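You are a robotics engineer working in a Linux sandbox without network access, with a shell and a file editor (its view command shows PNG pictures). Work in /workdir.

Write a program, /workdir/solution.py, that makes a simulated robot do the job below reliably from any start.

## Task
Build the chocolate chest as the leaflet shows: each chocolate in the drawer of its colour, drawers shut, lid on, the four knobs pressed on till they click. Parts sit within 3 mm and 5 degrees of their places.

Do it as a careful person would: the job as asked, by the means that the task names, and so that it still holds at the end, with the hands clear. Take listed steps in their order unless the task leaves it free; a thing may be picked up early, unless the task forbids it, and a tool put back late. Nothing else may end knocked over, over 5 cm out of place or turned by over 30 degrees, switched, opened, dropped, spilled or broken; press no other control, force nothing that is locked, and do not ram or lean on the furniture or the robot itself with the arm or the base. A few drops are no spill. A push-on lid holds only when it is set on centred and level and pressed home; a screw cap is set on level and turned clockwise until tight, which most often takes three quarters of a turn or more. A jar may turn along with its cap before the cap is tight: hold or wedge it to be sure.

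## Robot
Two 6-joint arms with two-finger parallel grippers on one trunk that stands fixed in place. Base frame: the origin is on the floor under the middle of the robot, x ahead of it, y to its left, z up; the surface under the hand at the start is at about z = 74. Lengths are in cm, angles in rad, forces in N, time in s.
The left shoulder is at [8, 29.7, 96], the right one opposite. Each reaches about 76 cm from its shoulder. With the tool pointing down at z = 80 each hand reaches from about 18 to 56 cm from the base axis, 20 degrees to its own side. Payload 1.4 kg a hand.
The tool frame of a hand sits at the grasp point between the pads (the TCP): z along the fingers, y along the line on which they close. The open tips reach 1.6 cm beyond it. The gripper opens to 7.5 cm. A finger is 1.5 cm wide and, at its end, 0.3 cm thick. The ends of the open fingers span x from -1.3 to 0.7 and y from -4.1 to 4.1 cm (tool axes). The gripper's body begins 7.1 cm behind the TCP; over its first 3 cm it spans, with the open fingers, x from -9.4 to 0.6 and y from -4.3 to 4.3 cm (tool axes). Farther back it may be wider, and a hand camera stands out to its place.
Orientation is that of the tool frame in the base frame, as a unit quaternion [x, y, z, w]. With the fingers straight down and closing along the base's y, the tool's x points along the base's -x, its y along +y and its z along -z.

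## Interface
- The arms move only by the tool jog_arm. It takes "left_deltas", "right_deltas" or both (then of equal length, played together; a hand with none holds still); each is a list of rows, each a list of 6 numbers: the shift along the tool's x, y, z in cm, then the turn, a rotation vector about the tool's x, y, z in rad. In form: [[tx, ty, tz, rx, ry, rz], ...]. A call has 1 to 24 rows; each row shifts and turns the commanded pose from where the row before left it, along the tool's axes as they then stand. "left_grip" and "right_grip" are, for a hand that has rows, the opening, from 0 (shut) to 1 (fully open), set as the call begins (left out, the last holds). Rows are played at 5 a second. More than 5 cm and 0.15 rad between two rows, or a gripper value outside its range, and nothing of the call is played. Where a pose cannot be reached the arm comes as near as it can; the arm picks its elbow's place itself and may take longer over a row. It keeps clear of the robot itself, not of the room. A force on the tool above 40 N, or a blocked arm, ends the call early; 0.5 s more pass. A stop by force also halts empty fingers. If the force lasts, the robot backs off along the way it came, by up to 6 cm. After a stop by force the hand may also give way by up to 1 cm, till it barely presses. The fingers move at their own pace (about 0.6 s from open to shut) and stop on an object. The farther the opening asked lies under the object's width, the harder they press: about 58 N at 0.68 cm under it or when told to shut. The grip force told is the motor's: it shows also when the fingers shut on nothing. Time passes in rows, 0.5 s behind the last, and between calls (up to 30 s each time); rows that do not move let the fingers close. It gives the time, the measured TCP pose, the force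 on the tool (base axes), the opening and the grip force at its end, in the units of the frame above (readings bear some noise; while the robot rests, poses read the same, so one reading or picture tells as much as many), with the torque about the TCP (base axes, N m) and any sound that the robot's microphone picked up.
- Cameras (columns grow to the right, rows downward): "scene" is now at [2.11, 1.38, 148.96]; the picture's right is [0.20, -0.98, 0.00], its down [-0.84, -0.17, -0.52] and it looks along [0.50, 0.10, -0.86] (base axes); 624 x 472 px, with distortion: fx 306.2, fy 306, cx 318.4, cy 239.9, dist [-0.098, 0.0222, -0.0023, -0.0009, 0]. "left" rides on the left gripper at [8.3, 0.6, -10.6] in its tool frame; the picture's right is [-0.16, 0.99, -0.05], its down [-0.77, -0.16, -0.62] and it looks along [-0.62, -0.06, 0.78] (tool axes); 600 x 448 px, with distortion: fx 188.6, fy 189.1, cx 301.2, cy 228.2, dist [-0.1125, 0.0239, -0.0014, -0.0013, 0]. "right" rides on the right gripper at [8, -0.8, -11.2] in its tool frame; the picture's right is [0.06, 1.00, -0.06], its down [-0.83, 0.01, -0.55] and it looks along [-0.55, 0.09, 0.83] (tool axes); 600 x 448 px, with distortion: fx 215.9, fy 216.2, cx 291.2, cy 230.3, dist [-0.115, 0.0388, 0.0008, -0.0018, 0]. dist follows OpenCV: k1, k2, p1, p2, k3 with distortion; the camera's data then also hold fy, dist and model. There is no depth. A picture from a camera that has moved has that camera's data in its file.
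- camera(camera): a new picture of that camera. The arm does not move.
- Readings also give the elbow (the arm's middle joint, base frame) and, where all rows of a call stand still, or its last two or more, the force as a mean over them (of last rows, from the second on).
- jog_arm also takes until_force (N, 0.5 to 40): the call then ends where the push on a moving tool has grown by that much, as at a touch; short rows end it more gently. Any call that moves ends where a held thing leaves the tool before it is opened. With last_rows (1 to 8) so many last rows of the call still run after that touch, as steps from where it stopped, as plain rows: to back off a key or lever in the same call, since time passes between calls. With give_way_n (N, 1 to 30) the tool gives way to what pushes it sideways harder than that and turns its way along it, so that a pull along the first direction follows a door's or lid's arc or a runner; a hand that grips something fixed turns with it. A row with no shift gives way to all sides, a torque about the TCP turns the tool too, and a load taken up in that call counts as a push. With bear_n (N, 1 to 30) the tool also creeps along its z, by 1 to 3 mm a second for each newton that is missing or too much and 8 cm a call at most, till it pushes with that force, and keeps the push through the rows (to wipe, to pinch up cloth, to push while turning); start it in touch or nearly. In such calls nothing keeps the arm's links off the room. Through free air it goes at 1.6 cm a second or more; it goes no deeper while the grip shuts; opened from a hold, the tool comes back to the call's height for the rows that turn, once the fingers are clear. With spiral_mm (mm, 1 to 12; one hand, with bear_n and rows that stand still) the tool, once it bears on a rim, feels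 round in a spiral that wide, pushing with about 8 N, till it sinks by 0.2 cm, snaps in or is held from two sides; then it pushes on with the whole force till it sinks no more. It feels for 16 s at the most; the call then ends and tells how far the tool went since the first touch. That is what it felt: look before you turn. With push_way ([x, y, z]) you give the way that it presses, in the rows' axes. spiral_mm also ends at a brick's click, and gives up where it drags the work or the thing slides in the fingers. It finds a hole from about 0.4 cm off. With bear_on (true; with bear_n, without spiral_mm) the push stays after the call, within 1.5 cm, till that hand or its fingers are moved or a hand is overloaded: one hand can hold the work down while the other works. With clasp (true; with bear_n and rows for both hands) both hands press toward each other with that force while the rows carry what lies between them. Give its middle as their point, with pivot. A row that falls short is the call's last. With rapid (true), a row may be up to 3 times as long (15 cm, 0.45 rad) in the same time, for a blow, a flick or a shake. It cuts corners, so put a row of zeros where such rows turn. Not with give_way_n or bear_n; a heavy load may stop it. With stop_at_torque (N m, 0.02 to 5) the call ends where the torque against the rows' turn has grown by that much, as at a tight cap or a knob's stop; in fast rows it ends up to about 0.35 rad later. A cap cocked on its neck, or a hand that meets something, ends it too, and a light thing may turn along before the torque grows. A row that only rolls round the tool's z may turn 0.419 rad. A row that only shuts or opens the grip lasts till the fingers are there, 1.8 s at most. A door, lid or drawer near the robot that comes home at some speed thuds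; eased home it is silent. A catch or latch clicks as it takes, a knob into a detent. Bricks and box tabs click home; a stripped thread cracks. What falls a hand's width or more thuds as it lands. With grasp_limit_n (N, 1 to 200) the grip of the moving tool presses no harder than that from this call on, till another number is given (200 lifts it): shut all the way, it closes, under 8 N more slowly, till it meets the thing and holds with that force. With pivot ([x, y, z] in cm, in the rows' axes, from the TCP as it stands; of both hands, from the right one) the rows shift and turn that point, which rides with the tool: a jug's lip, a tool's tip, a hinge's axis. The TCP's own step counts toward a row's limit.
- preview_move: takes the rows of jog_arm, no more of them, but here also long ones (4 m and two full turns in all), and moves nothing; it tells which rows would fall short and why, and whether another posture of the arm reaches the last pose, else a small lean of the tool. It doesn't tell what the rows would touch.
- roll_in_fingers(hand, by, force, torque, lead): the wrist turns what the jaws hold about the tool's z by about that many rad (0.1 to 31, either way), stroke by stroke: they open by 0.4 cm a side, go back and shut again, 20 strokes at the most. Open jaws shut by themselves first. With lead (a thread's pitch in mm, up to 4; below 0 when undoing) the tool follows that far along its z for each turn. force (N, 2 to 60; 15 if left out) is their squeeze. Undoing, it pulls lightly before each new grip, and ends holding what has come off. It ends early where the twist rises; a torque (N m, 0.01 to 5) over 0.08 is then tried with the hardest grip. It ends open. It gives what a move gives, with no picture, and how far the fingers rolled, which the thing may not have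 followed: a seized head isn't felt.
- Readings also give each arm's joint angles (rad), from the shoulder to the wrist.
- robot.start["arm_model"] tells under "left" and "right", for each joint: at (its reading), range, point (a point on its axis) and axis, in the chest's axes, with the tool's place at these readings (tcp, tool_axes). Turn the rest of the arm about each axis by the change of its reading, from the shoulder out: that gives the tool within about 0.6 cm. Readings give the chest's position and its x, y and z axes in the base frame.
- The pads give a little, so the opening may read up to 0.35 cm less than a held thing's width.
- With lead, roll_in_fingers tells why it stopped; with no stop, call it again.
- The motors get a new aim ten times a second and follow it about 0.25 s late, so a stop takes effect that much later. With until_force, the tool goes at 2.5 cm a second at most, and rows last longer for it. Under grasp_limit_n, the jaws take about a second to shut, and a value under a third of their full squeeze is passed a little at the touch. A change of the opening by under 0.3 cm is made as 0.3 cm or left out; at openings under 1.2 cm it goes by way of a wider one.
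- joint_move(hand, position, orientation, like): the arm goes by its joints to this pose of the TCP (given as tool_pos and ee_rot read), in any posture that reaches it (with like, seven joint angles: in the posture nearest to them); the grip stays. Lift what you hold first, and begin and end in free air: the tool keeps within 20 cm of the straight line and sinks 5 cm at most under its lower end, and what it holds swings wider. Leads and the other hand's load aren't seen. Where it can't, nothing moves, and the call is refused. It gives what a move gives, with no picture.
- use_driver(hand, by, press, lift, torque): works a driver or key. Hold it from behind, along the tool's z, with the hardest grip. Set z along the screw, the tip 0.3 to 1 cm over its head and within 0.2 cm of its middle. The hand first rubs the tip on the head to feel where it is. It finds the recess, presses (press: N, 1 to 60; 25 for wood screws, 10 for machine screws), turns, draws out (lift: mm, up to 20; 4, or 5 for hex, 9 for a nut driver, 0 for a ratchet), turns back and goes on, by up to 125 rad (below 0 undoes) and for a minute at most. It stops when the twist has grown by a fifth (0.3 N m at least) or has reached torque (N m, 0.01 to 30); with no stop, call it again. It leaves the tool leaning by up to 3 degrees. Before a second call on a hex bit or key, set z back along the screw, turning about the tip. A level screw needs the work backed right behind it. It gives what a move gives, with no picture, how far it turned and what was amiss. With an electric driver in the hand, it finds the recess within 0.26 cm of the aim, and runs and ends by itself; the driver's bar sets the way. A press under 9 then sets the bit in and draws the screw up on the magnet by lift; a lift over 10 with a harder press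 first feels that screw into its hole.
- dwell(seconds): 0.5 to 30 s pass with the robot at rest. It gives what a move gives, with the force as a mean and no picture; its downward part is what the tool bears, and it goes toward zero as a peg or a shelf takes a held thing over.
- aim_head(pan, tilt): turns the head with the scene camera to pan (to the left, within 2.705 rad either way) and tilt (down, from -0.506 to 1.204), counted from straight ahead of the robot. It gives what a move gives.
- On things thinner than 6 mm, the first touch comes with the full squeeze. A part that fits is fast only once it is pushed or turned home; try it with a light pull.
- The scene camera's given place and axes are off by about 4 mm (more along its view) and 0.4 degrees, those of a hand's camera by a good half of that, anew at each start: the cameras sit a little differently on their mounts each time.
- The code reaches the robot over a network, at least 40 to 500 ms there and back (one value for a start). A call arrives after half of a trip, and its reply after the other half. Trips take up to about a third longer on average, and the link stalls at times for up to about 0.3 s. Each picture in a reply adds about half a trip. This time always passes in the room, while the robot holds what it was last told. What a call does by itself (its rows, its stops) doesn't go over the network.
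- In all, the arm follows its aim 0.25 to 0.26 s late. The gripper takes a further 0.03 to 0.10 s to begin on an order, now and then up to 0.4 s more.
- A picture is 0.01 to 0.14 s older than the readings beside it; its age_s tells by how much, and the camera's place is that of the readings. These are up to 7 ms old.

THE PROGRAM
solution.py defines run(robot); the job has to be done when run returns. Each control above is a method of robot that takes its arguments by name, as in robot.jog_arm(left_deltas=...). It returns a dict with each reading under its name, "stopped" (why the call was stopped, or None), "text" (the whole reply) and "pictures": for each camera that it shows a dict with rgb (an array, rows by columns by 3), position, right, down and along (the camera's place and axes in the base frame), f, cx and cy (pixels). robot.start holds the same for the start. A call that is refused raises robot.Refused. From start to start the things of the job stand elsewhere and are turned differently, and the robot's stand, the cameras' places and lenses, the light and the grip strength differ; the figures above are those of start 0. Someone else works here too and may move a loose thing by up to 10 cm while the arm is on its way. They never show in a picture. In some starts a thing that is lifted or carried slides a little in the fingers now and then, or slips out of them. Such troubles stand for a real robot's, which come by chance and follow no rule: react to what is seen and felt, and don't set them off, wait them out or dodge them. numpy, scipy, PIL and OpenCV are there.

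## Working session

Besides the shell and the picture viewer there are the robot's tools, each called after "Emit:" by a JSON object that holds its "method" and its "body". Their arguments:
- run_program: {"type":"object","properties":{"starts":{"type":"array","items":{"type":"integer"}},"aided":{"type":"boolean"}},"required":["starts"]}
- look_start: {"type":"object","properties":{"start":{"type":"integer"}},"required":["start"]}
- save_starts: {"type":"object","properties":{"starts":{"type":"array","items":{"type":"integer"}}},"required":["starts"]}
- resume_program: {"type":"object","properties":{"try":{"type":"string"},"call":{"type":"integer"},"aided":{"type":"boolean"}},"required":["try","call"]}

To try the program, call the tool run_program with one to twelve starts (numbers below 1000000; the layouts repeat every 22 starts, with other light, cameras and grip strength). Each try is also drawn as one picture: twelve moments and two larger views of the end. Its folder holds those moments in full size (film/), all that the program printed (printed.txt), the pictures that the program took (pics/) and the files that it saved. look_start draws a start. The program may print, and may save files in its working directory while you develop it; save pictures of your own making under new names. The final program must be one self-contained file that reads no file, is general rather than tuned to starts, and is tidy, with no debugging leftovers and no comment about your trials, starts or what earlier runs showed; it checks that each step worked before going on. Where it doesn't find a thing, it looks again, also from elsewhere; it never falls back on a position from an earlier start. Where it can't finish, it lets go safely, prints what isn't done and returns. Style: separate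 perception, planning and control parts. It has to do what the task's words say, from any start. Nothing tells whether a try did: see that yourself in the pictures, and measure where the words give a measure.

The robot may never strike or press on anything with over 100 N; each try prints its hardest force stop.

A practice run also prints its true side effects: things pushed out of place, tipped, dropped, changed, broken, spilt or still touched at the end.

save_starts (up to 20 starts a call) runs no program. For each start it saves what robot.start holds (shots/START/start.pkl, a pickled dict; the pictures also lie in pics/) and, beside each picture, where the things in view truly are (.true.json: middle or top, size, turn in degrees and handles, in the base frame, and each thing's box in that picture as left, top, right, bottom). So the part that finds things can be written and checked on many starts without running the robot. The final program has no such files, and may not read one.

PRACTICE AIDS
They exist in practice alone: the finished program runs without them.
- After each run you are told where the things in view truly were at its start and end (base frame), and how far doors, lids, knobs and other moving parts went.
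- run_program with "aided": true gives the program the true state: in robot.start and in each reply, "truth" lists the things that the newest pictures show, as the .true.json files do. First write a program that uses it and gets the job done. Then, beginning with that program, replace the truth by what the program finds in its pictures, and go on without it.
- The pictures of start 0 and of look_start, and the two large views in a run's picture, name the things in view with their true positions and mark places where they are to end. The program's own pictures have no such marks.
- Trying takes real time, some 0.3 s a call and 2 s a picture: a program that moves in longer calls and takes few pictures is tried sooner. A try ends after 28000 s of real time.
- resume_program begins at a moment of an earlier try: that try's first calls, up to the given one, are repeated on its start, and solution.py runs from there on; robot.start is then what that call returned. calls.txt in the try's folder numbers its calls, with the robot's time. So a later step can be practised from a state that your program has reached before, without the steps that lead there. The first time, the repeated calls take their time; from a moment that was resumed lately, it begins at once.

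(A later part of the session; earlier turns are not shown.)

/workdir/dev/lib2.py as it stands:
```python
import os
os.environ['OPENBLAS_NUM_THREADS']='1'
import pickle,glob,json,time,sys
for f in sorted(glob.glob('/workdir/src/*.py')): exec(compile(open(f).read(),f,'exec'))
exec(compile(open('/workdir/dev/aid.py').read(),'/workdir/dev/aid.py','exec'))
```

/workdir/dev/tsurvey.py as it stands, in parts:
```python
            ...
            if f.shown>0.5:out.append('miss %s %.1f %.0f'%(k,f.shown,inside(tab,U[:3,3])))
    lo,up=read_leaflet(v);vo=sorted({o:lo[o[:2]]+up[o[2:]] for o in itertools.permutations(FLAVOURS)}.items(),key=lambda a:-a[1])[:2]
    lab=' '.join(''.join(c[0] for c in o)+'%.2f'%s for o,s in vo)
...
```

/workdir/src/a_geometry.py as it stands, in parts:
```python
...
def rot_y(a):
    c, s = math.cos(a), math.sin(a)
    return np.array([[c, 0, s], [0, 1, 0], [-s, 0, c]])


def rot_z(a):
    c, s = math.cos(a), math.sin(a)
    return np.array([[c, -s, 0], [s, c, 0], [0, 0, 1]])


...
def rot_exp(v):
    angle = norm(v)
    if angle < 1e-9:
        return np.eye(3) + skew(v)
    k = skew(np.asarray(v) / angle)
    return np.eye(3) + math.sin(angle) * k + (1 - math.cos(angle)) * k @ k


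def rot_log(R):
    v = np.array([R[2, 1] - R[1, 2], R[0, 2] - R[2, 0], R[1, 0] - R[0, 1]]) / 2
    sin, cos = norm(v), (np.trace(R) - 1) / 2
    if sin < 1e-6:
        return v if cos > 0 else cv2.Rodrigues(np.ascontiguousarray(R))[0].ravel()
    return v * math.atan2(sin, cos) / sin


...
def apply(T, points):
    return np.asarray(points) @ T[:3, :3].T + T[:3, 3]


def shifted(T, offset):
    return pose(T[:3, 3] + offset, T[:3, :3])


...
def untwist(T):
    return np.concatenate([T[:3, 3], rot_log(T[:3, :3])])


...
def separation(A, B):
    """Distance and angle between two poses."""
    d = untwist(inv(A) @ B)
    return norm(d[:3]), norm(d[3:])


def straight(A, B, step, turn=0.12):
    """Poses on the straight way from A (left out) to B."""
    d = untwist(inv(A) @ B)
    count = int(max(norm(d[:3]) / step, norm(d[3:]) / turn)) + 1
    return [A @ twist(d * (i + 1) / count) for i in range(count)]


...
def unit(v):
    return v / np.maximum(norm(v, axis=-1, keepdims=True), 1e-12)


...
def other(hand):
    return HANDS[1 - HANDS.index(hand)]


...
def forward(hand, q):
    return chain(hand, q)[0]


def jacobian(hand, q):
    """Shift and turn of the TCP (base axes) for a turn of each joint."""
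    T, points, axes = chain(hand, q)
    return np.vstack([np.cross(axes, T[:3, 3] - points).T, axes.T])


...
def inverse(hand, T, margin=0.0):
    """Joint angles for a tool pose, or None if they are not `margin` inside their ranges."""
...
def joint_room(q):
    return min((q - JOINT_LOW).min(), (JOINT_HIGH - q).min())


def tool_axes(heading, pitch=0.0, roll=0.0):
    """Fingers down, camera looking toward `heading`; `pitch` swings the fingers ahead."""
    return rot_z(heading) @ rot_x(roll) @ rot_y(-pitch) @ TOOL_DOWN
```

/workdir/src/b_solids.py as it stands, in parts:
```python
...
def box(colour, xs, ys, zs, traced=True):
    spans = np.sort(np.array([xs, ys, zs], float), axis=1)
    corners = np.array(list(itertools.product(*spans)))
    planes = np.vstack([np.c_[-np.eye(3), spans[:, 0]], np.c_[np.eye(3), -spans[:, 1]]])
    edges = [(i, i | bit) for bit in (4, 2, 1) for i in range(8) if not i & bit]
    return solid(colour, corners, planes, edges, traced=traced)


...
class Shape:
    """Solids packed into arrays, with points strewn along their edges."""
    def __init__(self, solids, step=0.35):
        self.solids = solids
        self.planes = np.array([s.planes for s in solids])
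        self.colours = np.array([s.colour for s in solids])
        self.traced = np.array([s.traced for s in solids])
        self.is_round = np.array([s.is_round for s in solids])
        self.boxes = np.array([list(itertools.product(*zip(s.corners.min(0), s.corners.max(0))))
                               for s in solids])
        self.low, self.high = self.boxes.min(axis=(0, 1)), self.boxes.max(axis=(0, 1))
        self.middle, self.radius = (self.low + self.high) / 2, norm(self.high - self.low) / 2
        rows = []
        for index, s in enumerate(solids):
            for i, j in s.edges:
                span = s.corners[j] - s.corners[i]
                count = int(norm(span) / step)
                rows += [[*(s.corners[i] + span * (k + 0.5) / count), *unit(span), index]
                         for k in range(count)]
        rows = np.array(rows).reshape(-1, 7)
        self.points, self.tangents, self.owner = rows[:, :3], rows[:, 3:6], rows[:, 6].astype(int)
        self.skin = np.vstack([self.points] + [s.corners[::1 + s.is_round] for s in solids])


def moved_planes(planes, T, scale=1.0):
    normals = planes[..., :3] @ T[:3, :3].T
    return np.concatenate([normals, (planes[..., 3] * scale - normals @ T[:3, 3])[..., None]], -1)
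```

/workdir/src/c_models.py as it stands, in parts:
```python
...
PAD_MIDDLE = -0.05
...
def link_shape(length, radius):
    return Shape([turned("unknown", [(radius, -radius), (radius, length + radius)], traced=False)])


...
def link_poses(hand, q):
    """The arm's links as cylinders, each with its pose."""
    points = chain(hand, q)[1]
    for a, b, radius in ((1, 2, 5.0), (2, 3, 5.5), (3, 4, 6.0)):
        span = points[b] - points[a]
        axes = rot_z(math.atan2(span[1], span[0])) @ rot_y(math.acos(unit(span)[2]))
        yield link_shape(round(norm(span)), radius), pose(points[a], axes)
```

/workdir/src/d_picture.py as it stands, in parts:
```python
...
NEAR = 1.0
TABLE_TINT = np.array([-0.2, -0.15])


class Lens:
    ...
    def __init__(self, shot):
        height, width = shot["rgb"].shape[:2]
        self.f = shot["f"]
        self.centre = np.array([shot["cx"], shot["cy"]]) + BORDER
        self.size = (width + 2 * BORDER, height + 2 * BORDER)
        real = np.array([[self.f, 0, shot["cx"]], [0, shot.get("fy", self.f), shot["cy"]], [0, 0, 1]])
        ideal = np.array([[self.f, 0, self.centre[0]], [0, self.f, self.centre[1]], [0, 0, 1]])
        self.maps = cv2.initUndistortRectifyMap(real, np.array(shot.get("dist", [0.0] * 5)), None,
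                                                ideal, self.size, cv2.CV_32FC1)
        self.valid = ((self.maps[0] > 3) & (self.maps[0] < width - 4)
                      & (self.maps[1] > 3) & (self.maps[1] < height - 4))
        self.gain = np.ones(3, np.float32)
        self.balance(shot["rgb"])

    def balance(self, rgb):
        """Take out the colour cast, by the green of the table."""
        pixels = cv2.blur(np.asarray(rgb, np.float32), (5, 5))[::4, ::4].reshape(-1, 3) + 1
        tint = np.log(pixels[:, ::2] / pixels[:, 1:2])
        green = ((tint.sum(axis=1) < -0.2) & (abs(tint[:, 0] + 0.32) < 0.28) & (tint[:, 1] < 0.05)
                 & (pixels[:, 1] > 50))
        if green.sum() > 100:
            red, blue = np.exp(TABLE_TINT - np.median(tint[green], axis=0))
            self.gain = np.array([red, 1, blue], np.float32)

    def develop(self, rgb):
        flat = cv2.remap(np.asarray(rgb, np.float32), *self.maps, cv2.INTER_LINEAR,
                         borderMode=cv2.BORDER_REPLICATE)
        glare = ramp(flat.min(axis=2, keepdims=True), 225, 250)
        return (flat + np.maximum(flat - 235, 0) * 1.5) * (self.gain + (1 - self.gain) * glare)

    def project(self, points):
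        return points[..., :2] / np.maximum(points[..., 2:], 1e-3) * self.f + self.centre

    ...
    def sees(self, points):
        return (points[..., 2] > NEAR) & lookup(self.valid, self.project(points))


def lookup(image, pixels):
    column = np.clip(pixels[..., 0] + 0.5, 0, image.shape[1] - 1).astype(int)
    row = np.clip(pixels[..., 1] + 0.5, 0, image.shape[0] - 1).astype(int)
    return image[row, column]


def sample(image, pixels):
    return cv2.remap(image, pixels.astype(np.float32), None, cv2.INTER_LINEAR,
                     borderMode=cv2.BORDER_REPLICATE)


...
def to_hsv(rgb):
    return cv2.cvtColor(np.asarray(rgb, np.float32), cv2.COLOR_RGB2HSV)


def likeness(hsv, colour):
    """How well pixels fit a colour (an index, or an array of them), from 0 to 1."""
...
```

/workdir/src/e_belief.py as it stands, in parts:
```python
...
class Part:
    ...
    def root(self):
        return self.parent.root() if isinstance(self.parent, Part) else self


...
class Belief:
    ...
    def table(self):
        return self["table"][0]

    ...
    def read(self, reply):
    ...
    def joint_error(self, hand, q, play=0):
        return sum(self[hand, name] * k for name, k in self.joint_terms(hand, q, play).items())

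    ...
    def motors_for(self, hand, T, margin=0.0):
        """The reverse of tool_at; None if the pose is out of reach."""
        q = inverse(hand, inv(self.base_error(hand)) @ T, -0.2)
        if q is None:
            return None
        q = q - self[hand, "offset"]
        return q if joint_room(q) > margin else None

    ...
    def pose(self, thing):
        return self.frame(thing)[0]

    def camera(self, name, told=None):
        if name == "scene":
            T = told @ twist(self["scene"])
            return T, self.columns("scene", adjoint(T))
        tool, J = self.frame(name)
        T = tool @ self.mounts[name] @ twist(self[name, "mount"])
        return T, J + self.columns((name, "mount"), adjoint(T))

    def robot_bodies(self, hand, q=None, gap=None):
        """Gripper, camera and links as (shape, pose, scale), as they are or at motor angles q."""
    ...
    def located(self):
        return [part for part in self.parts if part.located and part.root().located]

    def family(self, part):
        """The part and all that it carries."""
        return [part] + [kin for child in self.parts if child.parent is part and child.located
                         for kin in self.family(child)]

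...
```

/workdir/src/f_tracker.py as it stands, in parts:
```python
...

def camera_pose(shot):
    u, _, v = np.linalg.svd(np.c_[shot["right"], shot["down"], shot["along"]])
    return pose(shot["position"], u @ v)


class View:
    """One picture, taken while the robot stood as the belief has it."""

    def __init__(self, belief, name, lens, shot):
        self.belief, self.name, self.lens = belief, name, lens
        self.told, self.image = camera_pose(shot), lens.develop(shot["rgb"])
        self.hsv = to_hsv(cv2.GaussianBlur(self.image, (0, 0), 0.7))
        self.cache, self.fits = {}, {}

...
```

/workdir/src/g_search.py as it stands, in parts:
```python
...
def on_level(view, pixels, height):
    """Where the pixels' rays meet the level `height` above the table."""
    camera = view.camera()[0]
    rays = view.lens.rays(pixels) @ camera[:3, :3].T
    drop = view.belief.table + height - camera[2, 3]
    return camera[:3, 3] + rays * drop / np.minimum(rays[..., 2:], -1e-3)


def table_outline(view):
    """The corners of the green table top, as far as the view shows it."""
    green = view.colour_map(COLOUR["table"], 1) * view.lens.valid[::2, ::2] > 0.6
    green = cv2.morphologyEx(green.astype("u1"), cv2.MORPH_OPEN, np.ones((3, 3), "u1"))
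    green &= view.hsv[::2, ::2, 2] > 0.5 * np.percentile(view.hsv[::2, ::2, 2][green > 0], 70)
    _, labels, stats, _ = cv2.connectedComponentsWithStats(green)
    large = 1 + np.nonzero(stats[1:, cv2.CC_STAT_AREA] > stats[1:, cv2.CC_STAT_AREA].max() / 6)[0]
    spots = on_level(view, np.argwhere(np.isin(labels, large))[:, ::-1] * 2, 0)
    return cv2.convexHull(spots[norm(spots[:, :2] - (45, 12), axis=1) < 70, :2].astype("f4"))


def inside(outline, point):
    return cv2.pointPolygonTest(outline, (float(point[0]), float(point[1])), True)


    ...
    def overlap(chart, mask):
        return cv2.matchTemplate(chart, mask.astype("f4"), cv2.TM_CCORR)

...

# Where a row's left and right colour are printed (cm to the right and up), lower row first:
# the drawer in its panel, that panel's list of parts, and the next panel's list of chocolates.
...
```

```bash
cd /workdir && python3 - <<'E'
p='/workdir/src/g_search.py';s=open(p).read()
a=s.index('# Where a row\'s left')
s=s[:a]+'''# Where each bay's colour is printed, in cm to the right and up: the drawer in its panel, in that
# panel's list of parts, and its chocolate in the next panel's list.
LEAFLET_MARKS = ([(0, 0), (6.2, 5.4), (16.6, 5.4)], [(2.2, -1.0), (3.4, 5.4), (13.8, 5.4)],
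                 [(-10.7, -7.6), (-4.1, -3.7), (6.3, -3.8)], [(-8.5, -8.5), (-6.9, -3.7), (3.5, -3.8)])


def read_leaflet(view):
    """How well each order of the colours over the bays fits the leaflet, from 0 to 1."""
    back, density = inv(view.camera()[0]), 2.5
    across, up = np.meshgrid(np.arange(-42, 42, 1 / density), np.arange(0, 45, 1 / density))
    points = np.dstack([across, up, 0 * up])
    votes = dict.fromkeys(itertools.permutations(FLAVOURS), 0.0)
    for distance, yaw in itertools.product((70, 77, 84, 91), np.linspace(-0.4, 0.4, 9)):
        sheet = pose((distance, 15, view.belief.table), rot_z(yaw) @ rot_y(0.4) @ np.c_[-Y, Z, -X])
        flat = sample(view.image, view.lens.project(apply(back @ sheet, points)))
        hsv = to_hsv(flat / cv2.medianBlur(flat.clip(1, 255).astype("u1"), 25) * 160)
        bays = [{} for _ in BAYS]
        for flavour in FLAVOURS:
            chart = cv2.dilate(cv2.blur(likeness(hsv, COLOUR[flavour]), (3, 3)), None) + 0.05
            for bay, marks in zip(bays, LEAFLET_MARKS):
                bay[flavour] = np.prod([np.roll(chart, (-round(y * density), -round(x * density)),
                                                (0, 1)) for x, y in marks], axis=0)
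        for a, b, c, d in votes:
            upper_row = cv2.dilate(bays[2][c] * bays[3][d], None, iterations=3)
            fit = float((bays[0][a] * bays[1][b] * upper_row).max()) ** (1 / 12)
            votes[a, b, c, d] = max(votes[a, b, c, d], fit)
    return votes
'''
s=s.replace('''    green &= view.hsv[::2, ::2, 2] > 0.5 * np.percentile(view.hsv[::2, ::2, 2][green > 0], 70)
    _, labels, stats, _ = cv2.connectedComponentsWithStats(green)
    large = 1 + np.nonzero(stats[1:, cv2.CC_STAT_AREA] > stats[1:, cv2.CC_STAT_AREA].max() / 6)[0]
    spots = on_level(view, np.argwhere(np.isin(labels, large))[:, ::-1] * 2, 0)
    return cv2.convexHull(spots[norm(spots[:, :2] - (45, 12), axis=1) < 70, :2].astype("f4"))
''','''    brightness = view.hsv[::2, ::2, 2]
    green &= brightness > 0.55 * (brightness * green).sum() / (green.sum() + 1)
    _, labels, stats, _ = cv2.connectedComponentsWithStats(green)
    areas = stats[1:, cv2.CC_STAT_AREA]
    large = np.isin(labels, 1 + np.nonzero(areas > areas.sum() / 20)[0])
    spots = on_level(view, np.argwhere(large)[:, ::-1] * 2, 0)[:, :2]
    spots = np.vstack([spots[norm(spots - WORK_AREA.mean(axis=0), axis=1) < 70], WORK_AREA])
    return cv2.convexHull(spots.astype("f4"))
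''')
open(p,'w').write(s)
p='/workdir/src/d_picture.py';s=open(p).read()
a=s.index('    def balance');b=s.index('    def develop')
s=s[:a]+'''    def balance(self, shot):
        """Take out the colour cast, by the green of the table."""
        spots = np.c_[WORK_AREA, np.full(len(WORK_AREA), TABLE_HEIGHT)]
        points = apply(inv(camera_pose(shot)), spots)
        flat = cv2.blur(cv2.remap(np.asarray(shot["rgb"], "f4"), *self.maps, cv2.INTER_LINEAR), (5, 5))
        pixels = lookup(flat, self.project(points[self.sees(points)])) + 1
        pixels = pixels[(pixels[:, 1] > 50) & (pixels[:, 1] < 245)]
        if len(pixels) < 30:
            return
        tint = np.log(pixels[:, ::2] / pixels[:, 1:2])
        alike = norm(tint[:, None] - tint, axis=2) < 0.06
        common = alike.sum(axis=1) > 0.4 * alike.sum(axis=1).max()
        green = tint[common][tint[common].sum(axis=1).argmin()]
        for _ in range(4):
            green = np.median(tint[norm(tint - green, axis=1) < 0.1], axis=0)
        red, blue = np.exp(TABLE_TINT - green)
        self.gain = np.array([red, 1, blue], np.float32)

'''+s[b:]
s=s.replace('self.balance(shot["rgb"])','self.balance(shot)')
s=s.replace("TABLE_TINT = np.array([-0.2, -0.15])\n",'''TABLE_HEIGHT = 74.0
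TABLE_TINT = np.array([-0.2, -0.15])
WORK_AREA = np.mgrid[28:60:1.5, -20:42:1.5].reshape(2, -1).T


def camera_pose(shot):
    u, _, v = np.linalg.svd(np.c_[shot["right"], shot["down"], shot["along"]])
    return pose(shot["position"], u @ v)
''')
open(p,'w').write(s)
p='/workdir/src/f_tracker.py';s=open(p).read()
a=s.index('def camera_pose');b=s.index('class View');s=s[:a]+s[b:]
open(p,'w').write(s)
p='/workdir/src/e_belief.py';s=open(p).read();s=s.replace("[74.0]","[TABLE_HEIGHT]");open(p,'w').write(s)
p='/workdir/dev/tsurvey.py';s=open(p).read()
s=s.replace("lo,up=read_leaflet(v);vo=sorted({o:lo[o[:2]]+up[o[2:]] for o in itertools.permutations(FLAVOURS)}.items(),","vo=sorted(read_leaflet(v).items(),")
open(p,'w').write(s)
E
python3 dev/tsurvey.py $(seq 0 21) > tmp/o1 & python3 dev/tsurvey.py 22 23 24 25 44 45 77 121 86 108 > tmp/o2; wait; cat tmp/o1 tmp/o2 | cut -c1-150
```

```text
0 2s 11 z-0.0 s-0.014 rpgb0.65 prgb0.33 ['YAW blue drawer 1.54']
1 3s 11 z0.6 s-0.028 rgbp0.58 grbp0.35 []
2 3s 11 z0.6 s0.002 bgpr0.78 gbpr0.39 []
3 2s 8 z-0.9 s0.015 rpgb0.76 rpbg0.38 ['FALSE divider [50. 36.]']
4 3s 14 z-0.5 s-0.011 rpgb0.76 prgb0.38 []
5 2s 9 z-0.7 s0.008 gbpr0.86 gbrp0.42 ['FALSE green chocolate [57. 23.]']
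6 3s 14 z-0.7 s-0.003 rpgb0.58 prgb0.31 ['miss green chocolate 1.0 9']
7 3s 10 z0.6 s-0.008 gprb0.84 gpbr0.40 []
8 3s 14 z-0.7 s0.003 grbp0.79 rgbp0.37 ['miss green chocolate 1.0 15']
9 2s 11 z0.9 s-0.016 gprb0.23 gpbr0.18 ['YAW green drawer -0.39', 'YAW blue drawer 0.08']
10 2s 9 z0.6 s-0.020 pbgr0.12 prgb0.12 ['FALSE divider [37. 28.]']
11 2s 9 z-0.5 s-0.001 bgpr0.43 gbpr0.24 ['miss knob 1.0 12']
12 3s 12 z0.1 s-0.006 gprb0.84 gpbr0.41 []
13 2s 7 z-0.7 s0.010 bgpr0.62 bgrp0.33 ['FALSE divider [ 45. -15.]']
14 3s 13 z0.4 s-0.013 gprb0.62 gpbr0.34 []
15 2s 11 z-0.3 s0.001 gprb0.76 pgrb0.40 []
16 2s 7 z-0.4 s-0.014 bgpr0.58 bgrp0.30 ['FALSE blue chocolate [47. 23.]', 'miss blue chocolate 1.0 14']
17 2s 10 z1.0 s-0.021 gbpr0.78 bgpr0.40 []
18 3s 11 z-0.6 s-0.007 bgpr0.85 bgrp0.40 []
19 3s 13 z-0.8 s-0.000 rgbp0.64 grbp0.36 ['YAW green drawer -1.57']
20 3s 14 z0.2 s-0.001 grbp0.66 rgbp0.34 []
21 3s 11 z-0.2 s-0.002 gbpr0.83 bgpr0.41 []
22 2s 10 z0.0 s-0.005 rpgb0.59 prgb0.32 []
23 3s 9 z0.7 s-0.012 rgbp0.58 rgpb0.32 ['FALSE shelf [ 33. -50.]', 'miss purple drawer 0.5 23']
24 3s 7 z0.7 s-0.003 bgpr0.74 bgrp0.37 ['FALSE shelf [ 39. -33.]', 'YAW red drawer -1.39']
25 2s 9 z-0.9 s0.011 rpgb0.58 rpbg0.30 []
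44 2s 14 z-0.1 s-0.016 rpgb0.70 prgb0.37 []
45 3s 11 z0.6 s-0.020 rgbp0.86 grbp0.41 []
77 2s 8 z-0.5 s0.010 bgpr0.81 bgrp0.40 ['FALSE shelf [ 30. -49.]', 'miss blue chocolate 1.0 17']
121 2s 8 z-0.6 s-0.009 bgpr0.71 gbpr0.35 ['FALSE divider [ 64. -11.]']
86 3s 16 z0.2 s-0.013 grbp0.63 rgbp0.33 []
108 3s 14 z0.2 s-0.009 grbp0.80 rgbp0.38 []
```

```bash
cd /workdir && python3 - <<'E'
exec(open('/workdir/dev/lib2.py').read())
for d in ('runs/009_start143','runs/008_start108'):
    L=pickle.load(open(d+'/log.pkl','rb'));B=Belief(L[0][1]);D={}
    for t,r in L[1:]:
        if t in('jog','jm'):B.read(r);last=r
        elif t=='pic':
            h=r['hand'];T=camera_pose(r['pictures'][h])@inv(B.mounts[h]);e=untwist(inv(forward(h,B.arms[h].q))@T)
            D.setdefault((r.get('mode'),h),[]).append(np.r_[e*([10]*3+[1000]*3),(inverse(h,T)-B.arms[h].q)*1e3])
    for k,a in D.items():print(k,np.mean(a,0),np.std(a,0))
print(last['text'][:1500])
print(last['left_ee_rot'],last['left_joint angles'])
E
head -12 runs/009_start143/calls.txt | cut -c1-200
```

```text
('A', 'left') [-0.27  0.05  0.03  0.14 -0.3  -0.59  0.3   0.71 -1.12  0.1  -0.15  0.29] [0.29 0.25 0.32 0.81 1.24 0.92 0.72 1.23 1.87 1.53 0.84 0.76]
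('B', 'left') [-0.18  0.04  0.16 -0.03 -0.42 -0.18  0.13  0.5  -0.25 -0.66  0.05  0.04] [0.18 0.17 0.15 0.58 1.4  0.92 0.5  1.32 1.77 1.76 0.61 0.75]
('C', 'left') [-0.26 -0.    0.18 -0.06 -0.66  0.1  -0.01  0.61 -0.4  -0.86  0.11 -0.1 ] [0.21 0.13 0.18 0.55 0.93 1.02 0.41 1.19 1.89 1.6  0.57 0.97]
('E', 'left') [-0.24  0.04  0.23  0.12 -0.65 -0.27  0.22  0.58 -0.1  -1.14 -0.1   0.05] [0.13 0.27 0.14 0.48 0.88 1.06 0.71 0.88 1.26 1.26 0.51 0.93]
('D', 'left') [-0.22  0.08  0.37 -0.27 -0.02  0.44  0.1   1.33 -0.67 -0.66  0.25 -0.54] [0.28 0.14 0.41 0.42 1.16 0.68 0.59 1.55 2.42 1.87 0.49 0.32]
('F', 'left') [-0.13 -0.13  0.21  0.07 -0.63  0.73 -0.37  0.23  0.39 -1.25  0.03 -0.37] [0.3  0.24 0.3  0.29 0.65 1.06 0.62 0.63 1.81 1.35 0.29 0.91]
('G', 'left') [-0.2  -0.14  0.24 -0.03 -0.13  0.29 -0.34  1.01 -0.71 -0.42  0.09  0.05] [0.16 0.26 0.19 0.31 0.77 0.86 0.68 0.75 0.83 0.72 0.33 1.23]
(None, 'left') [ 0.15  0.09  0.21  1.05 -0.06  0.6   0.28  0.72  0.05 -0.28 -0.51 -1.23] [0.2  0.16 0.14 0.86 0.72 0.79 0.58 1.53 2.36 2.16 0.79 0.84]
(None, 'right') [ 0.01  0.35 -0.24  0.04 -2.88 -0.56 -0.04 -1.74  2.99 -2.48  0.91  0.39] [0.15 0.19 0.1  1.02 0.91 0.95 1.13 2.63 4.92 4.04 2.28 1.71]
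clock: 417.3
left_tool_pos: [35.43, 4.02, 103.05]
left_ee_rot: [0.491, 0.704, -0.302, 0.416]
left_ft_force: [-0.1, -0.1, 0.4]
left_mean force: [-0.27, -0.13, 0.34]
left_ft_torque: [0.01, 0.05, 0.02]
left_finger_gap: 7.5
left_grasp_force: 0.1
left_joint angles: [0.506, -0.154, 0.0, 2.082, 0.265, 0.942, -0.38]
left_elbow: [4.2, 31.03, 122.1]
right_tool_pos: [36.84, -4.99, 93.16]
right_ee_rot: [-0.016, 0.953, -0.049, 0.298]
right_ft_force: [-0.3, -1.1, 0.1]
right_mean force: [-0.16, -0.66, -0.12]
right_ft_torque: [0.01, 0.03, 0.02]
right_finger_gap: 7.5
right_grasp_force: 0.1
right_joint angles: [0.819, 0.274, 0.0, 1.747, 0.74, 2.063, 0.688]
right_elbow: [12.3, -23.3, 121.39]
right joints allow a turn about the tool's z of: [1.396, 0.0]
chest position: [0.0, 0.01, 95.99]
chest axes: [[1.0, 0.0, 0.0], [0.0, 1.0, 0.0], [0.0, 0.0, 1.0]]
head pan, tilt: [0.25, 0.948]
[0.491, 0.704, -0.302, 0.416] [0.506, -0.154, 0.0, 2.082, 0.265, 0.942, -0.38]
1 0.8 s joint_move
2 1.6 s joint_move
3 3.8 s jog_arm
4 7.4 s jog_arm
5 7.5 s camera
6 10.9 s jog_arm
7 12.1 s jog_arm
8 12.9 s jog_arm
9 13.1 s camera
10 15.9 s jog_arm
11 16.1 s camera
12 18.0 s jog_arm
```

```bash
cd /workdir && python3 - <<'E'
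p='/workdir/src/c_models.py';s=open(p).read()
s=s.replace("[(radius, -radius), (radius, length + radius)]","[(radius, -3.5), (radius, length + 3.5)]")
s=s.replace("((1, 2, 5.0), (2, 3, 5.5), (3, 4, 6.0))","((1, 2, 5.0), (2, 3, 5.5), (3, 4, 5.5))")
open(p,'w').write(s)
p='/workdir/src/b_solids.py';s=open(p).read()
s=s.replace('''        self.skin = np.vstack([self.points] + [s.corners[::1 + s.is_round] for s in solids])
''','''        skin = np.vstack([s.corners[::1 + s.is_round] for s in solids] + [self.points])
        self.skin = skin[np.sort(np.unique((skin / 0.13).round(), axis=0, return_index=True)[1])]
''')
open(p,'w').write(s)
E
cat > src/h_planning.py <<'E'


# =============================================================================
# Planning 1: room for the arms
# =============================================================================

MOUNTING_BOARD = (Shape([box("black", (-20, 13.5), (-50, 50), (85, 95)),
                         box("black", (-20, 9), (-25, 25), (0, 85))], 3.0), np.eye(4), 1)
PARKED = {hand: inverse(hand, pose((20, 48 * side, 97), tool_axes(rad(50) * side, rad(5))))
          for hand, side in zip(HANDS, (1, -1))}
FULLY_OPEN = 7.5


def gap_between(a, b, limit):
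    """The distance between two bodies, up to `limit`; below 0 where they overlap."""
    for (first, T, scale), (second, U, size) in ((a, b), (b, a)):
        points = apply(inv(U) @ T, first.skin * scale) / size
        reach = max(limit, 0) / size
        points = points[((points > second.low - reach) & (points < second.high + reach)).all(axis=1)]
        if len(points):
            depth = second.planes[..., :3] @ points.T + second.planes[..., 3:]
            limit = min(limit, depth.max(axis=1).min() * size)
    return limit


class Room:
    """What one arm has to keep clear of. `moved` gives other poses for parts, or None for gone."""

    def __init__(self, belief, hand, moved=None, with_other_arm=True):
        self.belief, self.hand = belief, hand
        poses = {part: belief.pose(part) for part in belief.located()}
        for part, T in (moved or {}).items():
            for kin in belief.family(part):
                poses[kin] = None if T is None else T @ inv(belief.pose(part)) @ belief.pose(kin)
        self.bodies = [(part.shape, T, belief.scale) for part, T in poses.items() if T is not None]
        self.bodies += [MOUNTING_BOARD] + belief.robot_bodies(other(hand)) * with_other_arm
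        self.middles = np.array([apply(T, shape.middle * k) for shape, T, k in self.bodies])
        self.radii = np.array([shape.radius * k for shape, _, k in self.bodies])

    def around(self, body, limit, table=True):
        shape, T, scale = body
        if table:
            limit = min(limit, (shape.skin @ T[2, :3]).min() * scale + T[2, 3] - self.belief.table)
        apart = norm(self.middles - apply(T, shape.middle * scale), axis=1) - self.radii
        for index in np.nonzero(apart < shape.radius * scale + limit)[0]:
            limit = gap_between(body, self.bodies[index], limit)
        return limit

    def clearance(self, q, gap, load=(), limit=1.5):
        """Room round the arm at motor angles q; camera and links need more than the fingers."""
        bodies = self.belief.robot_bodies(self.hand, q, gap)
        carried = [((shape, bodies[0][1] @ local, self.belief.scale), 0) for shape, local in load]
        for body, extra in [(bodies[0], 0), (bodies[1], 0.2), (bodies[-1], 0)] + carried:
            limit = self.around(body, limit + extra) - extra
            if limit < 0:
                break
        return limit

    def raised(self, q, height):
        """A posture with the tool higher up, leaning ahead if the arm is too short otherwise."""
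        T = forward(self.hand, q)
        for lean in (0, 0.15, 0.3, 0.5):
            R = rot_exp(-lean * rot_z(q[0])[:, 1]) @ T[:3, :3]
            higher = inverse(self.hand, pose(T[:3, 3] + Z * height, R), 0.02)
            if higher is not None and higher[2] > -1.1:
                return higher
        return q - np.eye(6)[1] * height / 40

    def route(self, start, goal, gap, load=()):
        """Postures to pass through, by straight moves of the joints."""
        ends = [self.clearance(q, gap, load) for q in (start, goal)]
        tools = [forward(self.hand, q) for q in (start, goal)]
        best, best_excess = None, -np.inf
        for level in (None, 8, 12, 16, 21, 27):
            way = [start, goal]
            if level:
                way[1:1] = [self.raised(q, max(self.belief.table + level - T[2, 3], 0))
                            for q, T in zip(way, tools)]
            excess = np.inf
            for a, b in zip(way, way[1:]):
                for q in np.linspace(a, b, int(abs(b - a) @ JOINT_LEVERS / 2.5) + 2)[1:]:
                    place = forward(self.hand, q)[:3, 3]
                    needed = min(1.4, *(end - 0.15 + 0.12 * norm(place - T[:3, 3])
                                        for end, T in zip(ends, tools)))
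                    excess = min(excess, self.clearance(q, gap, load) - needed)
                    if excess < best_excess:
                        break
            if excess >= 0:
                return way[1:]
            if excess > best_excess:
                best, best_excess = way[1:], excess
        return best


JOINT_LEVERS = np.array([45, 35, 30, 20, 15, 8])


def posture_cost(q):
    """Grows toward the joints' limits, a stretched elbow and a wrist bent far aside."""
    return (max(0, 0.3 - joint_room(q)) * 6 + max(0, -0.7 - q[2]) * 4
            + max(0, abs(q[4]) - 0.7) * 3 + 0.1 * abs(q[5]))


def posture(belief, hand, T, margin=0.05):
    q = belief.motors_for(hand, T, margin)
    return q if q is not None and q[2] > -1.2 + margin and abs(q[4]) < 1.3 else None


# =============================================================================
# Planning 2: grasps, and ways to get a part from one grasp to another
# =============================================================================

PAD_POINT = np.array([-0.1, PAD_MIDDLE, 0.85])


def pinches(style, points, closing, width, spare, pitches, cost=0.0):
    """Grasps that close along `closing` on each point, from above or pitched about that axis."""
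    for point, side, pitch in itertools.product(points, (1, -1), pitches):
        heading = math.atan2(-side * closing[0], side * closing[1])
        yield SimpleNamespace(style=style, point=np.array(point, float), width=width, spare=spare,
                              axes=tool_axes(heading, rad(pitch)), pitch=pitch, cost=cost)


@lru_cache(maxsize=None)
def grasps_of(kind):
    slopes = (-25, 0, 15, 30, 42)
    if kind == "carcass":
        sides = [(x, y, 7.9) for x in (-6.31, 6.31) for y in (-1.2, 1.0)]
        return [*pinches("wall", sides, X, 0.32, 2.5, slopes, 0.3),
                *pinches("wall", [(x, 3.66, 7.9) for x in (-3, 0, 3)], Y, 0.32, 2.5, slopes),
                *pinches("wall", [(x, 0, 8.95) for x in (-6.31, 6.31)], X, 0.32, 2.0, slopes, 2.3),
                *pinches("wall", [(0, 3.66, 8.95)], Y, 0.32, 2.0, slopes, 2.0)]
    if kind == "divider":
        return [*pinches("faces", [(0, y, 2.6) for y in (-1.6, 0, 1.6)], X, 0.28, 2.0, slopes),
                *pinches("ends", [(0, 0, 2.4)], Y, 6.44, 2.0, slopes, 1.0)]
    if kind == "drawer":
        return [*pinches("sides", [(0, y, 1.7) for y in (-2.5, 0, 2.5)], X, 5.33, 2.0, slopes + (36,)),
                *pinches("wall", [(x, 0, 2.3) for x in (-2.56, 2.56)], X, 0.2, 2.0, slopes, 0.7),
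                *pinches("wall", [(0, 3.28, 2.3)], Y, 0.2, 2.0, slopes, 0.7)]
    if kind == "shelf":
        return [*pinches("middle", [(0, y, 2.4) for y in (-1.2, 0, 1.2)], X, 0.72, 2.5, slopes),
                *pinches("wall", [(x, 0, 2.4) for x in (-5.97, 5.97)], X, 0.2, 2.0, slopes, 1.0),
                *pinches("ends", [(0, 0, 2.4)], Y, 6.42, 2.0, slopes, 1.5)]
    point, width, spare, slopes = {"lid": ((0, 0, 2.15), 4.0, 3.0, (0, 15, 30, 42)),
                                   "chocolate": ((0, 0, 1.3), 2.72, 1.8, (0, 10, 20, 30, 42)),
                                   "knob": ((0, 0, 1.2), 1.7, 1.8, (-42, 0, 20, 35, 45))}[kind]
    return [grasp for turn in np.arange(12) * math.pi / 12
            for grasp in pinches("round", [point], rot_z(turn) @ X, width, spare, slopes)]


def tool_in_part(grasp, scale):
    return pose(grasp.point * scale - grasp.axes @ PAD_POINT, grasp.axes)


def opening_for(grasp, scale):
    return min(grasp.width * scale + grasp.spare, FULLY_OPEN)


def backed_off(T, distance):
    return shifted(T, unit(Z - T[:3, 2]) * distance)


def grasp_cost(room, grasp, T, margin):
    """How awkward a grasp is with the part at T; None if it cannot be made."""
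    belief = room.belief
    tool = T @ tool_in_part(grasp, belief.scale)
    at, before = (posture(belief, room.hand, U, margin) for U in (tool, backed_off(tool, 3)))
    if at is None or before is None:
        return None
    opening = opening_for(grasp, belief.scale)
    if room.clearance(at, opening, limit=0.3) < 0.05:
        return None
    aside = room.around(belief.robot_bodies(room.hand, at, opening)[0], 0.6, table=False)
    above = room.clearance(before, opening, limit=0.6)
    if above < 0.1:
        return None
    return grasp.cost + max(posture_cost(at), posture_cost(before)) + 3 * (0.6 - min(aside, above))


def free_spots(belief, part, table, keep_out):
    """Places on the table with room for the part, spread apart, the roomiest first."""
    spots = np.mgrid[24:53:2, -30:50:2].reshape(2, -1).T.astype(float)
    crowd = np.vstack([apply(belief.pose(p), p.shape.skin[::7] * belief.scale)[:, :2]
                       for p in belief.located() if p.root() is not part] + [keep_out])
    size = norm((part.shape.high - part.shape.low)[:2]) * belief.scale / 2
    room = np.minimum(norm(spots[:, None] - crowd, axis=2).min(axis=1),
                      [inside(table, spot) - 3 for spot in spots]) - size
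    merit = np.minimum(room, 6) - 0.08 * norm(spots - (36, 12), axis=1)
    chosen = []
    for index in np.argsort(-merit):
        if room[index] > 1.2 and all(norm(spots[index] - spot) > 8 for spot, _ in chosen):
            chosen.append((spots[index], 0.3 * max(0, 5 - room[index])))
    return chosen[:7]


def plan_transfer(belief, part, end_cost, stations, avoid=()):
    """The cheapest way to a grasp that `end_cost(hand, grasp)` accepts.

    The part may be set down at `stations` (pose, cost) on the way. Gives the first leg as
    (hand, grasp, station pose or None if that grasp is the last), or None.
    """
    options = [(hand, grasp) for hand in HANDS for grasp in grasps_of(part.kind)]
    places = [(belief.pose(part), 0.0)] + list(stations)
    ending = np.array([np.inf if (c := end_cost(*option)) is None else c for option in options])
    costs = np.full((len(places), len(options)), np.inf)
    checked, rooms = set(), {}

    def estimate(place):
        for k, (hand, grasp) in enumerate(options):
            q = posture(belief, hand, places[place][0] @ tool_in_part(grasp, belief.scale))
            if q is not None:
                costs[place, k] = grasp.cost + posture_cost(q)

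    def check(place, k):
        hand, grasp = options[k]
        if (place, hand) not in rooms:
            rooms[place, hand] = Room(belief, hand, {part: places[place][0]}, False)
        cost = grasp_cost(rooms[place, hand], grasp, places[place][0], 0.14 if place else 0.05)
        failures = sum(h == hand and g is grasp for h, g in avoid)
        costs[place, k] = np.inf if cost is None else cost + 1.5 * failures
        checked.add((place, k))

    def cheapest():
        tolls = np.array([np.inf] + [4 + toll for _, toll in stations])[:, None]
        held, history = [costs[0]], []
        for _ in range(3):
            down = held[-1] + costs + tolls
            up = down.min(axis=1, keepdims=True) + costs
            history.append((down.argmin(axis=1), up.argmin(axis=0)))
            held.append(up.min(axis=0))
        total = np.array(held) + ending
        stops, k = np.unravel_index(total.argmin(), total.shape)
        steps = []
        for brought_by, taken_at in history[:stops][::-1]:
            place = taken_at[k]
            steps[:0] = [(place, brought_by[place]), (place, k)]
            k = brought_by[place]
        return total.min(), [(0, k)] + steps

    for batch in ([0], range(1, len(places))):
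        for place in batch:
            estimate(place)
        total, steps = cheapest()
        while total < np.inf and not checked.issuperset(steps):
            for step in set(steps) - checked:
                check(*step)
            total, steps = cheapest()
        if total < 4 + ending.min():
            break
    if total == np.inf:
        return None
    return *options[steps[0][1]], places[steps[1][0]][0] if len(steps) > 1 else None


def plan_view(belief, hand, target, distance, unlike=(), room_needed=3.0):
    """A posture from which the hand's camera has a clear view of a point."""
    room, mount = Room(belief, hand), belief.mounts[hand]
    azimuth = math.atan2(*(target - ARM_BASE[hand])[1::-1])
    choices = []
    for turn, pitch, slant in itertools.product(range(-100, 101, 25), (-20, 0, 20, 40, 55), (8, 22)):
        R = tool_axes(azimuth + rad(turn), rad(pitch))
        sight = R @ rot_y(-rad(slant)) @ Z
        q = posture(belief, hand, pose(target - sight * distance - R @ mount[:3, 3], R), 0.1)
        if q is not None and sight[2] < -0.45:
            sameness = sum(math.exp(-norm(q[3:] - seen[3:]) ** 2 / 0.6) for seen in unlike)
            choices.append((posture_cost(q) + 0.2 * norm(q - belief.arms[hand].q) + 3 * sameness,
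                            q, sight))
    for _, q, sight in sorted(choices, key=lambda choice: choice[0]):
        line = target - np.outer(np.arange(4, distance - 4, 0.25), sight)
        hidden = any((moved_planes(s.planes, T, k) @ np.c_[line, np.ones(len(line))].T).max(axis=1).min() < 0
                     for s, T, k in room.bodies if norm(apply(T, s.middle * k) - target) > 2)
        if not hidden and room.clearance(q, FULLY_OPEN, limit=room_needed + 0.1) > room_needed:
            return q
    return None
E
cat > src/j_control.py <<'E'


# =============================================================================
# Control: soft joints with friction, steered by their readings and by sight
# =============================================================================

FRICTION_LEAD = np.array([5, 12, 8, 8, 7, 5]) / 1000
STOP_SCATTER = np.array([2.0, 2.0, 3.0, 3.0, 1.3, 2.0]) / 1000
JOINT_SETS = np.array(list(itertools.product((0.0, 1.0), repeat=6)))


class Arm:
    """One arm. It keeps the commanded pose, and learns how far each joint stops short of it."""

    def __init__(self, robot, belief, hand):
        self.robot, self.belief, self.hand = robot, belief, hand
        self.reply, self.sounds = robot.start, []
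        self.aim, self.opening = self.q, belief.arms[hand].gap
        self.leads = {1: FRICTION_LEAD.copy(), -1: -FRICTION_LEAD}
        self.restate()

    @property
    def q(self):
        return self.belief.arms[self.hand].q

    @property
    def gap(self):
        return self.belief.arms[self.hand].gap

    @property
    def tool(self):
        return self.belief.pose(self.hand)

    @property
    def force(self):
        return np.array(self.reply.get(self.hand + "_mean force", self.reply[self.hand + "_ft_force"]))

    def held(self):
        return [part for part in self.belief.located() if part.root().parent == self.hand]

    def take_in(self, reply):
        self.reply = reply
        self.belief.read(reply)

    def restate(self):
        """Set the commanded pose outright, so that program and robot agree on it."""
        T = forward(self.hand, np.clip(self.aim, JOINT_LOW + 0.01, JOINT_HIGH - 0.01))
        turn = rot_log(T[:3, :3])
        try:
            self.take_in(self.robot.joint_move(
                hand=self.hand, position=T[:3, 3].tolist(),
                orientation=[*(unit(turn) * math.sin(norm(turn) / 2)).tolist(), math.cos(norm(turn) / 2)]))
        except self.robot.Refused:
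            self.aim = self.q

    def send(self, aims, opening=None, **options):
        """Play motor aims as rows; False if the robot stopped early."""
        if opening is not None:
            self.opening = opening
            options[self.hand + "_grip"] = float(np.clip(opening / FULLY_OPEN, 0, 1))
        for first in range(0, len(aims), 24):
            batch = aims[first:first + 24]
            poses = [forward(self.hand, q) for q in [self.aim, *batch]]
            rows = [untwist(inv(a) @ b).tolist() for a, b in zip(poses, poses[1:])]
            self.take_in(self.robot.jog_arm(**{self.hand + "_deltas": rows}, **options))
            self.aim = batch[-1]
            if self.reply["stopped"]:
                self.aim = self.q
                self.restate()
                return False
        pressed = abs(self.aim - self.q) > 0.003
        self.belief.arms[self.hand].play[pressed] = np.sign(self.aim - self.q)[pressed]
        return True

    def steps(self, start, goal, step):
        """Even steps of the joints, each within `step` cm and the turn that a row allows."""
        for count in itertools.count(int(abs(goal - start).max() / 0.14) + 1):
            aims = np.linspace(start, goal, count + 1)
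            poses = [forward(self.hand, q) for q in aims]
            if (np.array([separation(a, b) for a, b in zip(poses, poses[1:])]) < (step, 0.13)).all():
                return list(aims[1:])

    def sweep(self, postures, opening=None, step=3.2):
        """Pass through postures; if the robot stops on the way, go on more slowly."""
        for posture_ in postures:
            for slower in (1, 2, 3):
                aims = self.steps(self.aim, posture_, step / slower)
                last = posture_ is postures[-1]
                if last:
                    aims[-1:] = [posture_ + ([self.aim, *aims][-2] - posture_) * k for k in (0.3, 0, 0)]
                if self.send(aims, opening):
                    break
            else:
                return False
        return True

    def travel(self, q, opening=None):
        held, back = self.held(), inv(self.tool)
        room = Room(self.belief, self.hand, dict.fromkeys(held))
        load = [(part.shape, back @ self.belief.pose(part)) for part in held]
        return self.sweep(room.route(self.q, q, max(self.gap, opening or 0), load), opening)

    def grip(self, opening, limit=200):
        return self.send([self.aim], opening, grasp_limit_n=limit)

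    def motors(self, T):
        """Motor angles that truly bring the tool to T, with all known errors taken out."""
        q = self.belief.motors_for(self.hand, T, -0.02)
        if q is None:
            return None
        return q + self.belief[self.hand, "offset"] - self.belief.joint_error(self.hand, q)

    def glide(self, poses, step=0.6, care=(0.1, 0.1, 0.1, 0.02, 0.02, 0.02), rest=1, **options):
        """Move the tool along straight lines, leading each joint by its friction.

        `care` gives the errors that matter, along and about the tool's level axes. Joints
        whose move would add more scatter than it removes error stay where they are.
        """
        belief, hand = self.belief, self.hand
        path = [U for a, b in zip([self.tool, *poses], poses) for U in straight(a, b, step, 0.1)]
        targets = [self.motors(T) for T in [self.tool, *path]]
        if any(q is None for q in targets):
            return False
        moves = np.array(targets[1:]) - targets[0]
        active, wanted = self.choose_joints(moves, care)
        moves = (moves + np.outer(np.linspace(0, 1, len(moves) + 1)[1:], wanted - moves[-1])) * active
        play, start = belief.arms[hand].play, self.q
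        way, furthest, aims = np.zeros(6), np.zeros(6), []
        for move in moves:
            turning = abs(move - furthest) > np.where(way == 0, 1e-5, 0.002)
            way = np.where(turning, np.sign(move - furthest), way)
            furthest = np.where((move - furthest) * way > 0, move, furthest)
            lead = (self.leads[1] * (1 + way) + self.leads[-1] * (1 - way)) / 2
            slack = -belief[hand, "play"] * (way - play) * abs(way)
            aims += self.steps(aims[-1] if aims else self.aim, start + move + slack + lead, 4.5)
        self.way = way * (abs(furthest) > 0)
        self.expected = start + moves[-1] + slack
        return self.send(aims + aims[-1:] * rest, **options)

    def choose_joints(self, moves, care):
        level = rot_z(math.atan2(-self.tool[0, 1], self.tool[1, 1])).T
        J = jacobian(self.hand, self.q)
        J = np.vstack([level @ J[:3], level @ J[3:]]) / np.array(care)[:, None]
        needed, choices = abs(moves).max(axis=0) > 0.02, []
        for active in JOINT_SETS[(JOINT_SETS >= needed).all(axis=1)]:
            wanted = moves[-1] * active
            wanted += np.linalg.solve((J * active).T @ (J * active) + np.eye(6) * 300,
                                      (J * active).T @ J @ (moves[-1] - wanted))
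            miss = np.sum((J @ (wanted - moves[-1])) ** 2) + np.sum((J * active * STOP_SCATTER) ** 2)
            choices.append((miss + 1e3 * (not active.any()), active, wanted))
        return min(choices, key=lambda choice: choice[0])[1:]

    def glide_freely(self, poses, **options):
        """A glide through free air, which also shows how far the joints stop short."""
        start = self.q
        if not self.glide(poses, **options):
            return False
        for way, lead in self.leads.items():
            short = (self.aim - self.q) * way
            stuck = abs(self.q - start) < 0.0012
            seen = np.where(stuck, np.maximum(short, lead * way), short).clip(-0.01, 0.035)
            lead += 0.5 * (seen * way - lead) * (self.way == way)
        return True

    def miss(self, T):
        """From the tool to T: shift and turn along and about the tool's level axes."""
        tool = self.tool
        level = rot_z(math.atan2(-tool[0, 1], tool[1, 1])).T
        return np.concatenate([level @ (T[:3, 3] - tool[:3, 3]),
                               level @ rot_log(T[:3, :3] @ tool[:3, :3].T)])

    def trim(self, T, care, tries=4):
        """Correct by the readings till the tool is at T within `care`."""
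        for _ in range(tries):
            if (abs(self.miss(T)) < care).all():
                return True
            if not self.glide_freely([T], step=1.0, care=care):
                return False
        return (abs(self.miss(T)) < care).all()
E
```

```text
(no output)
```

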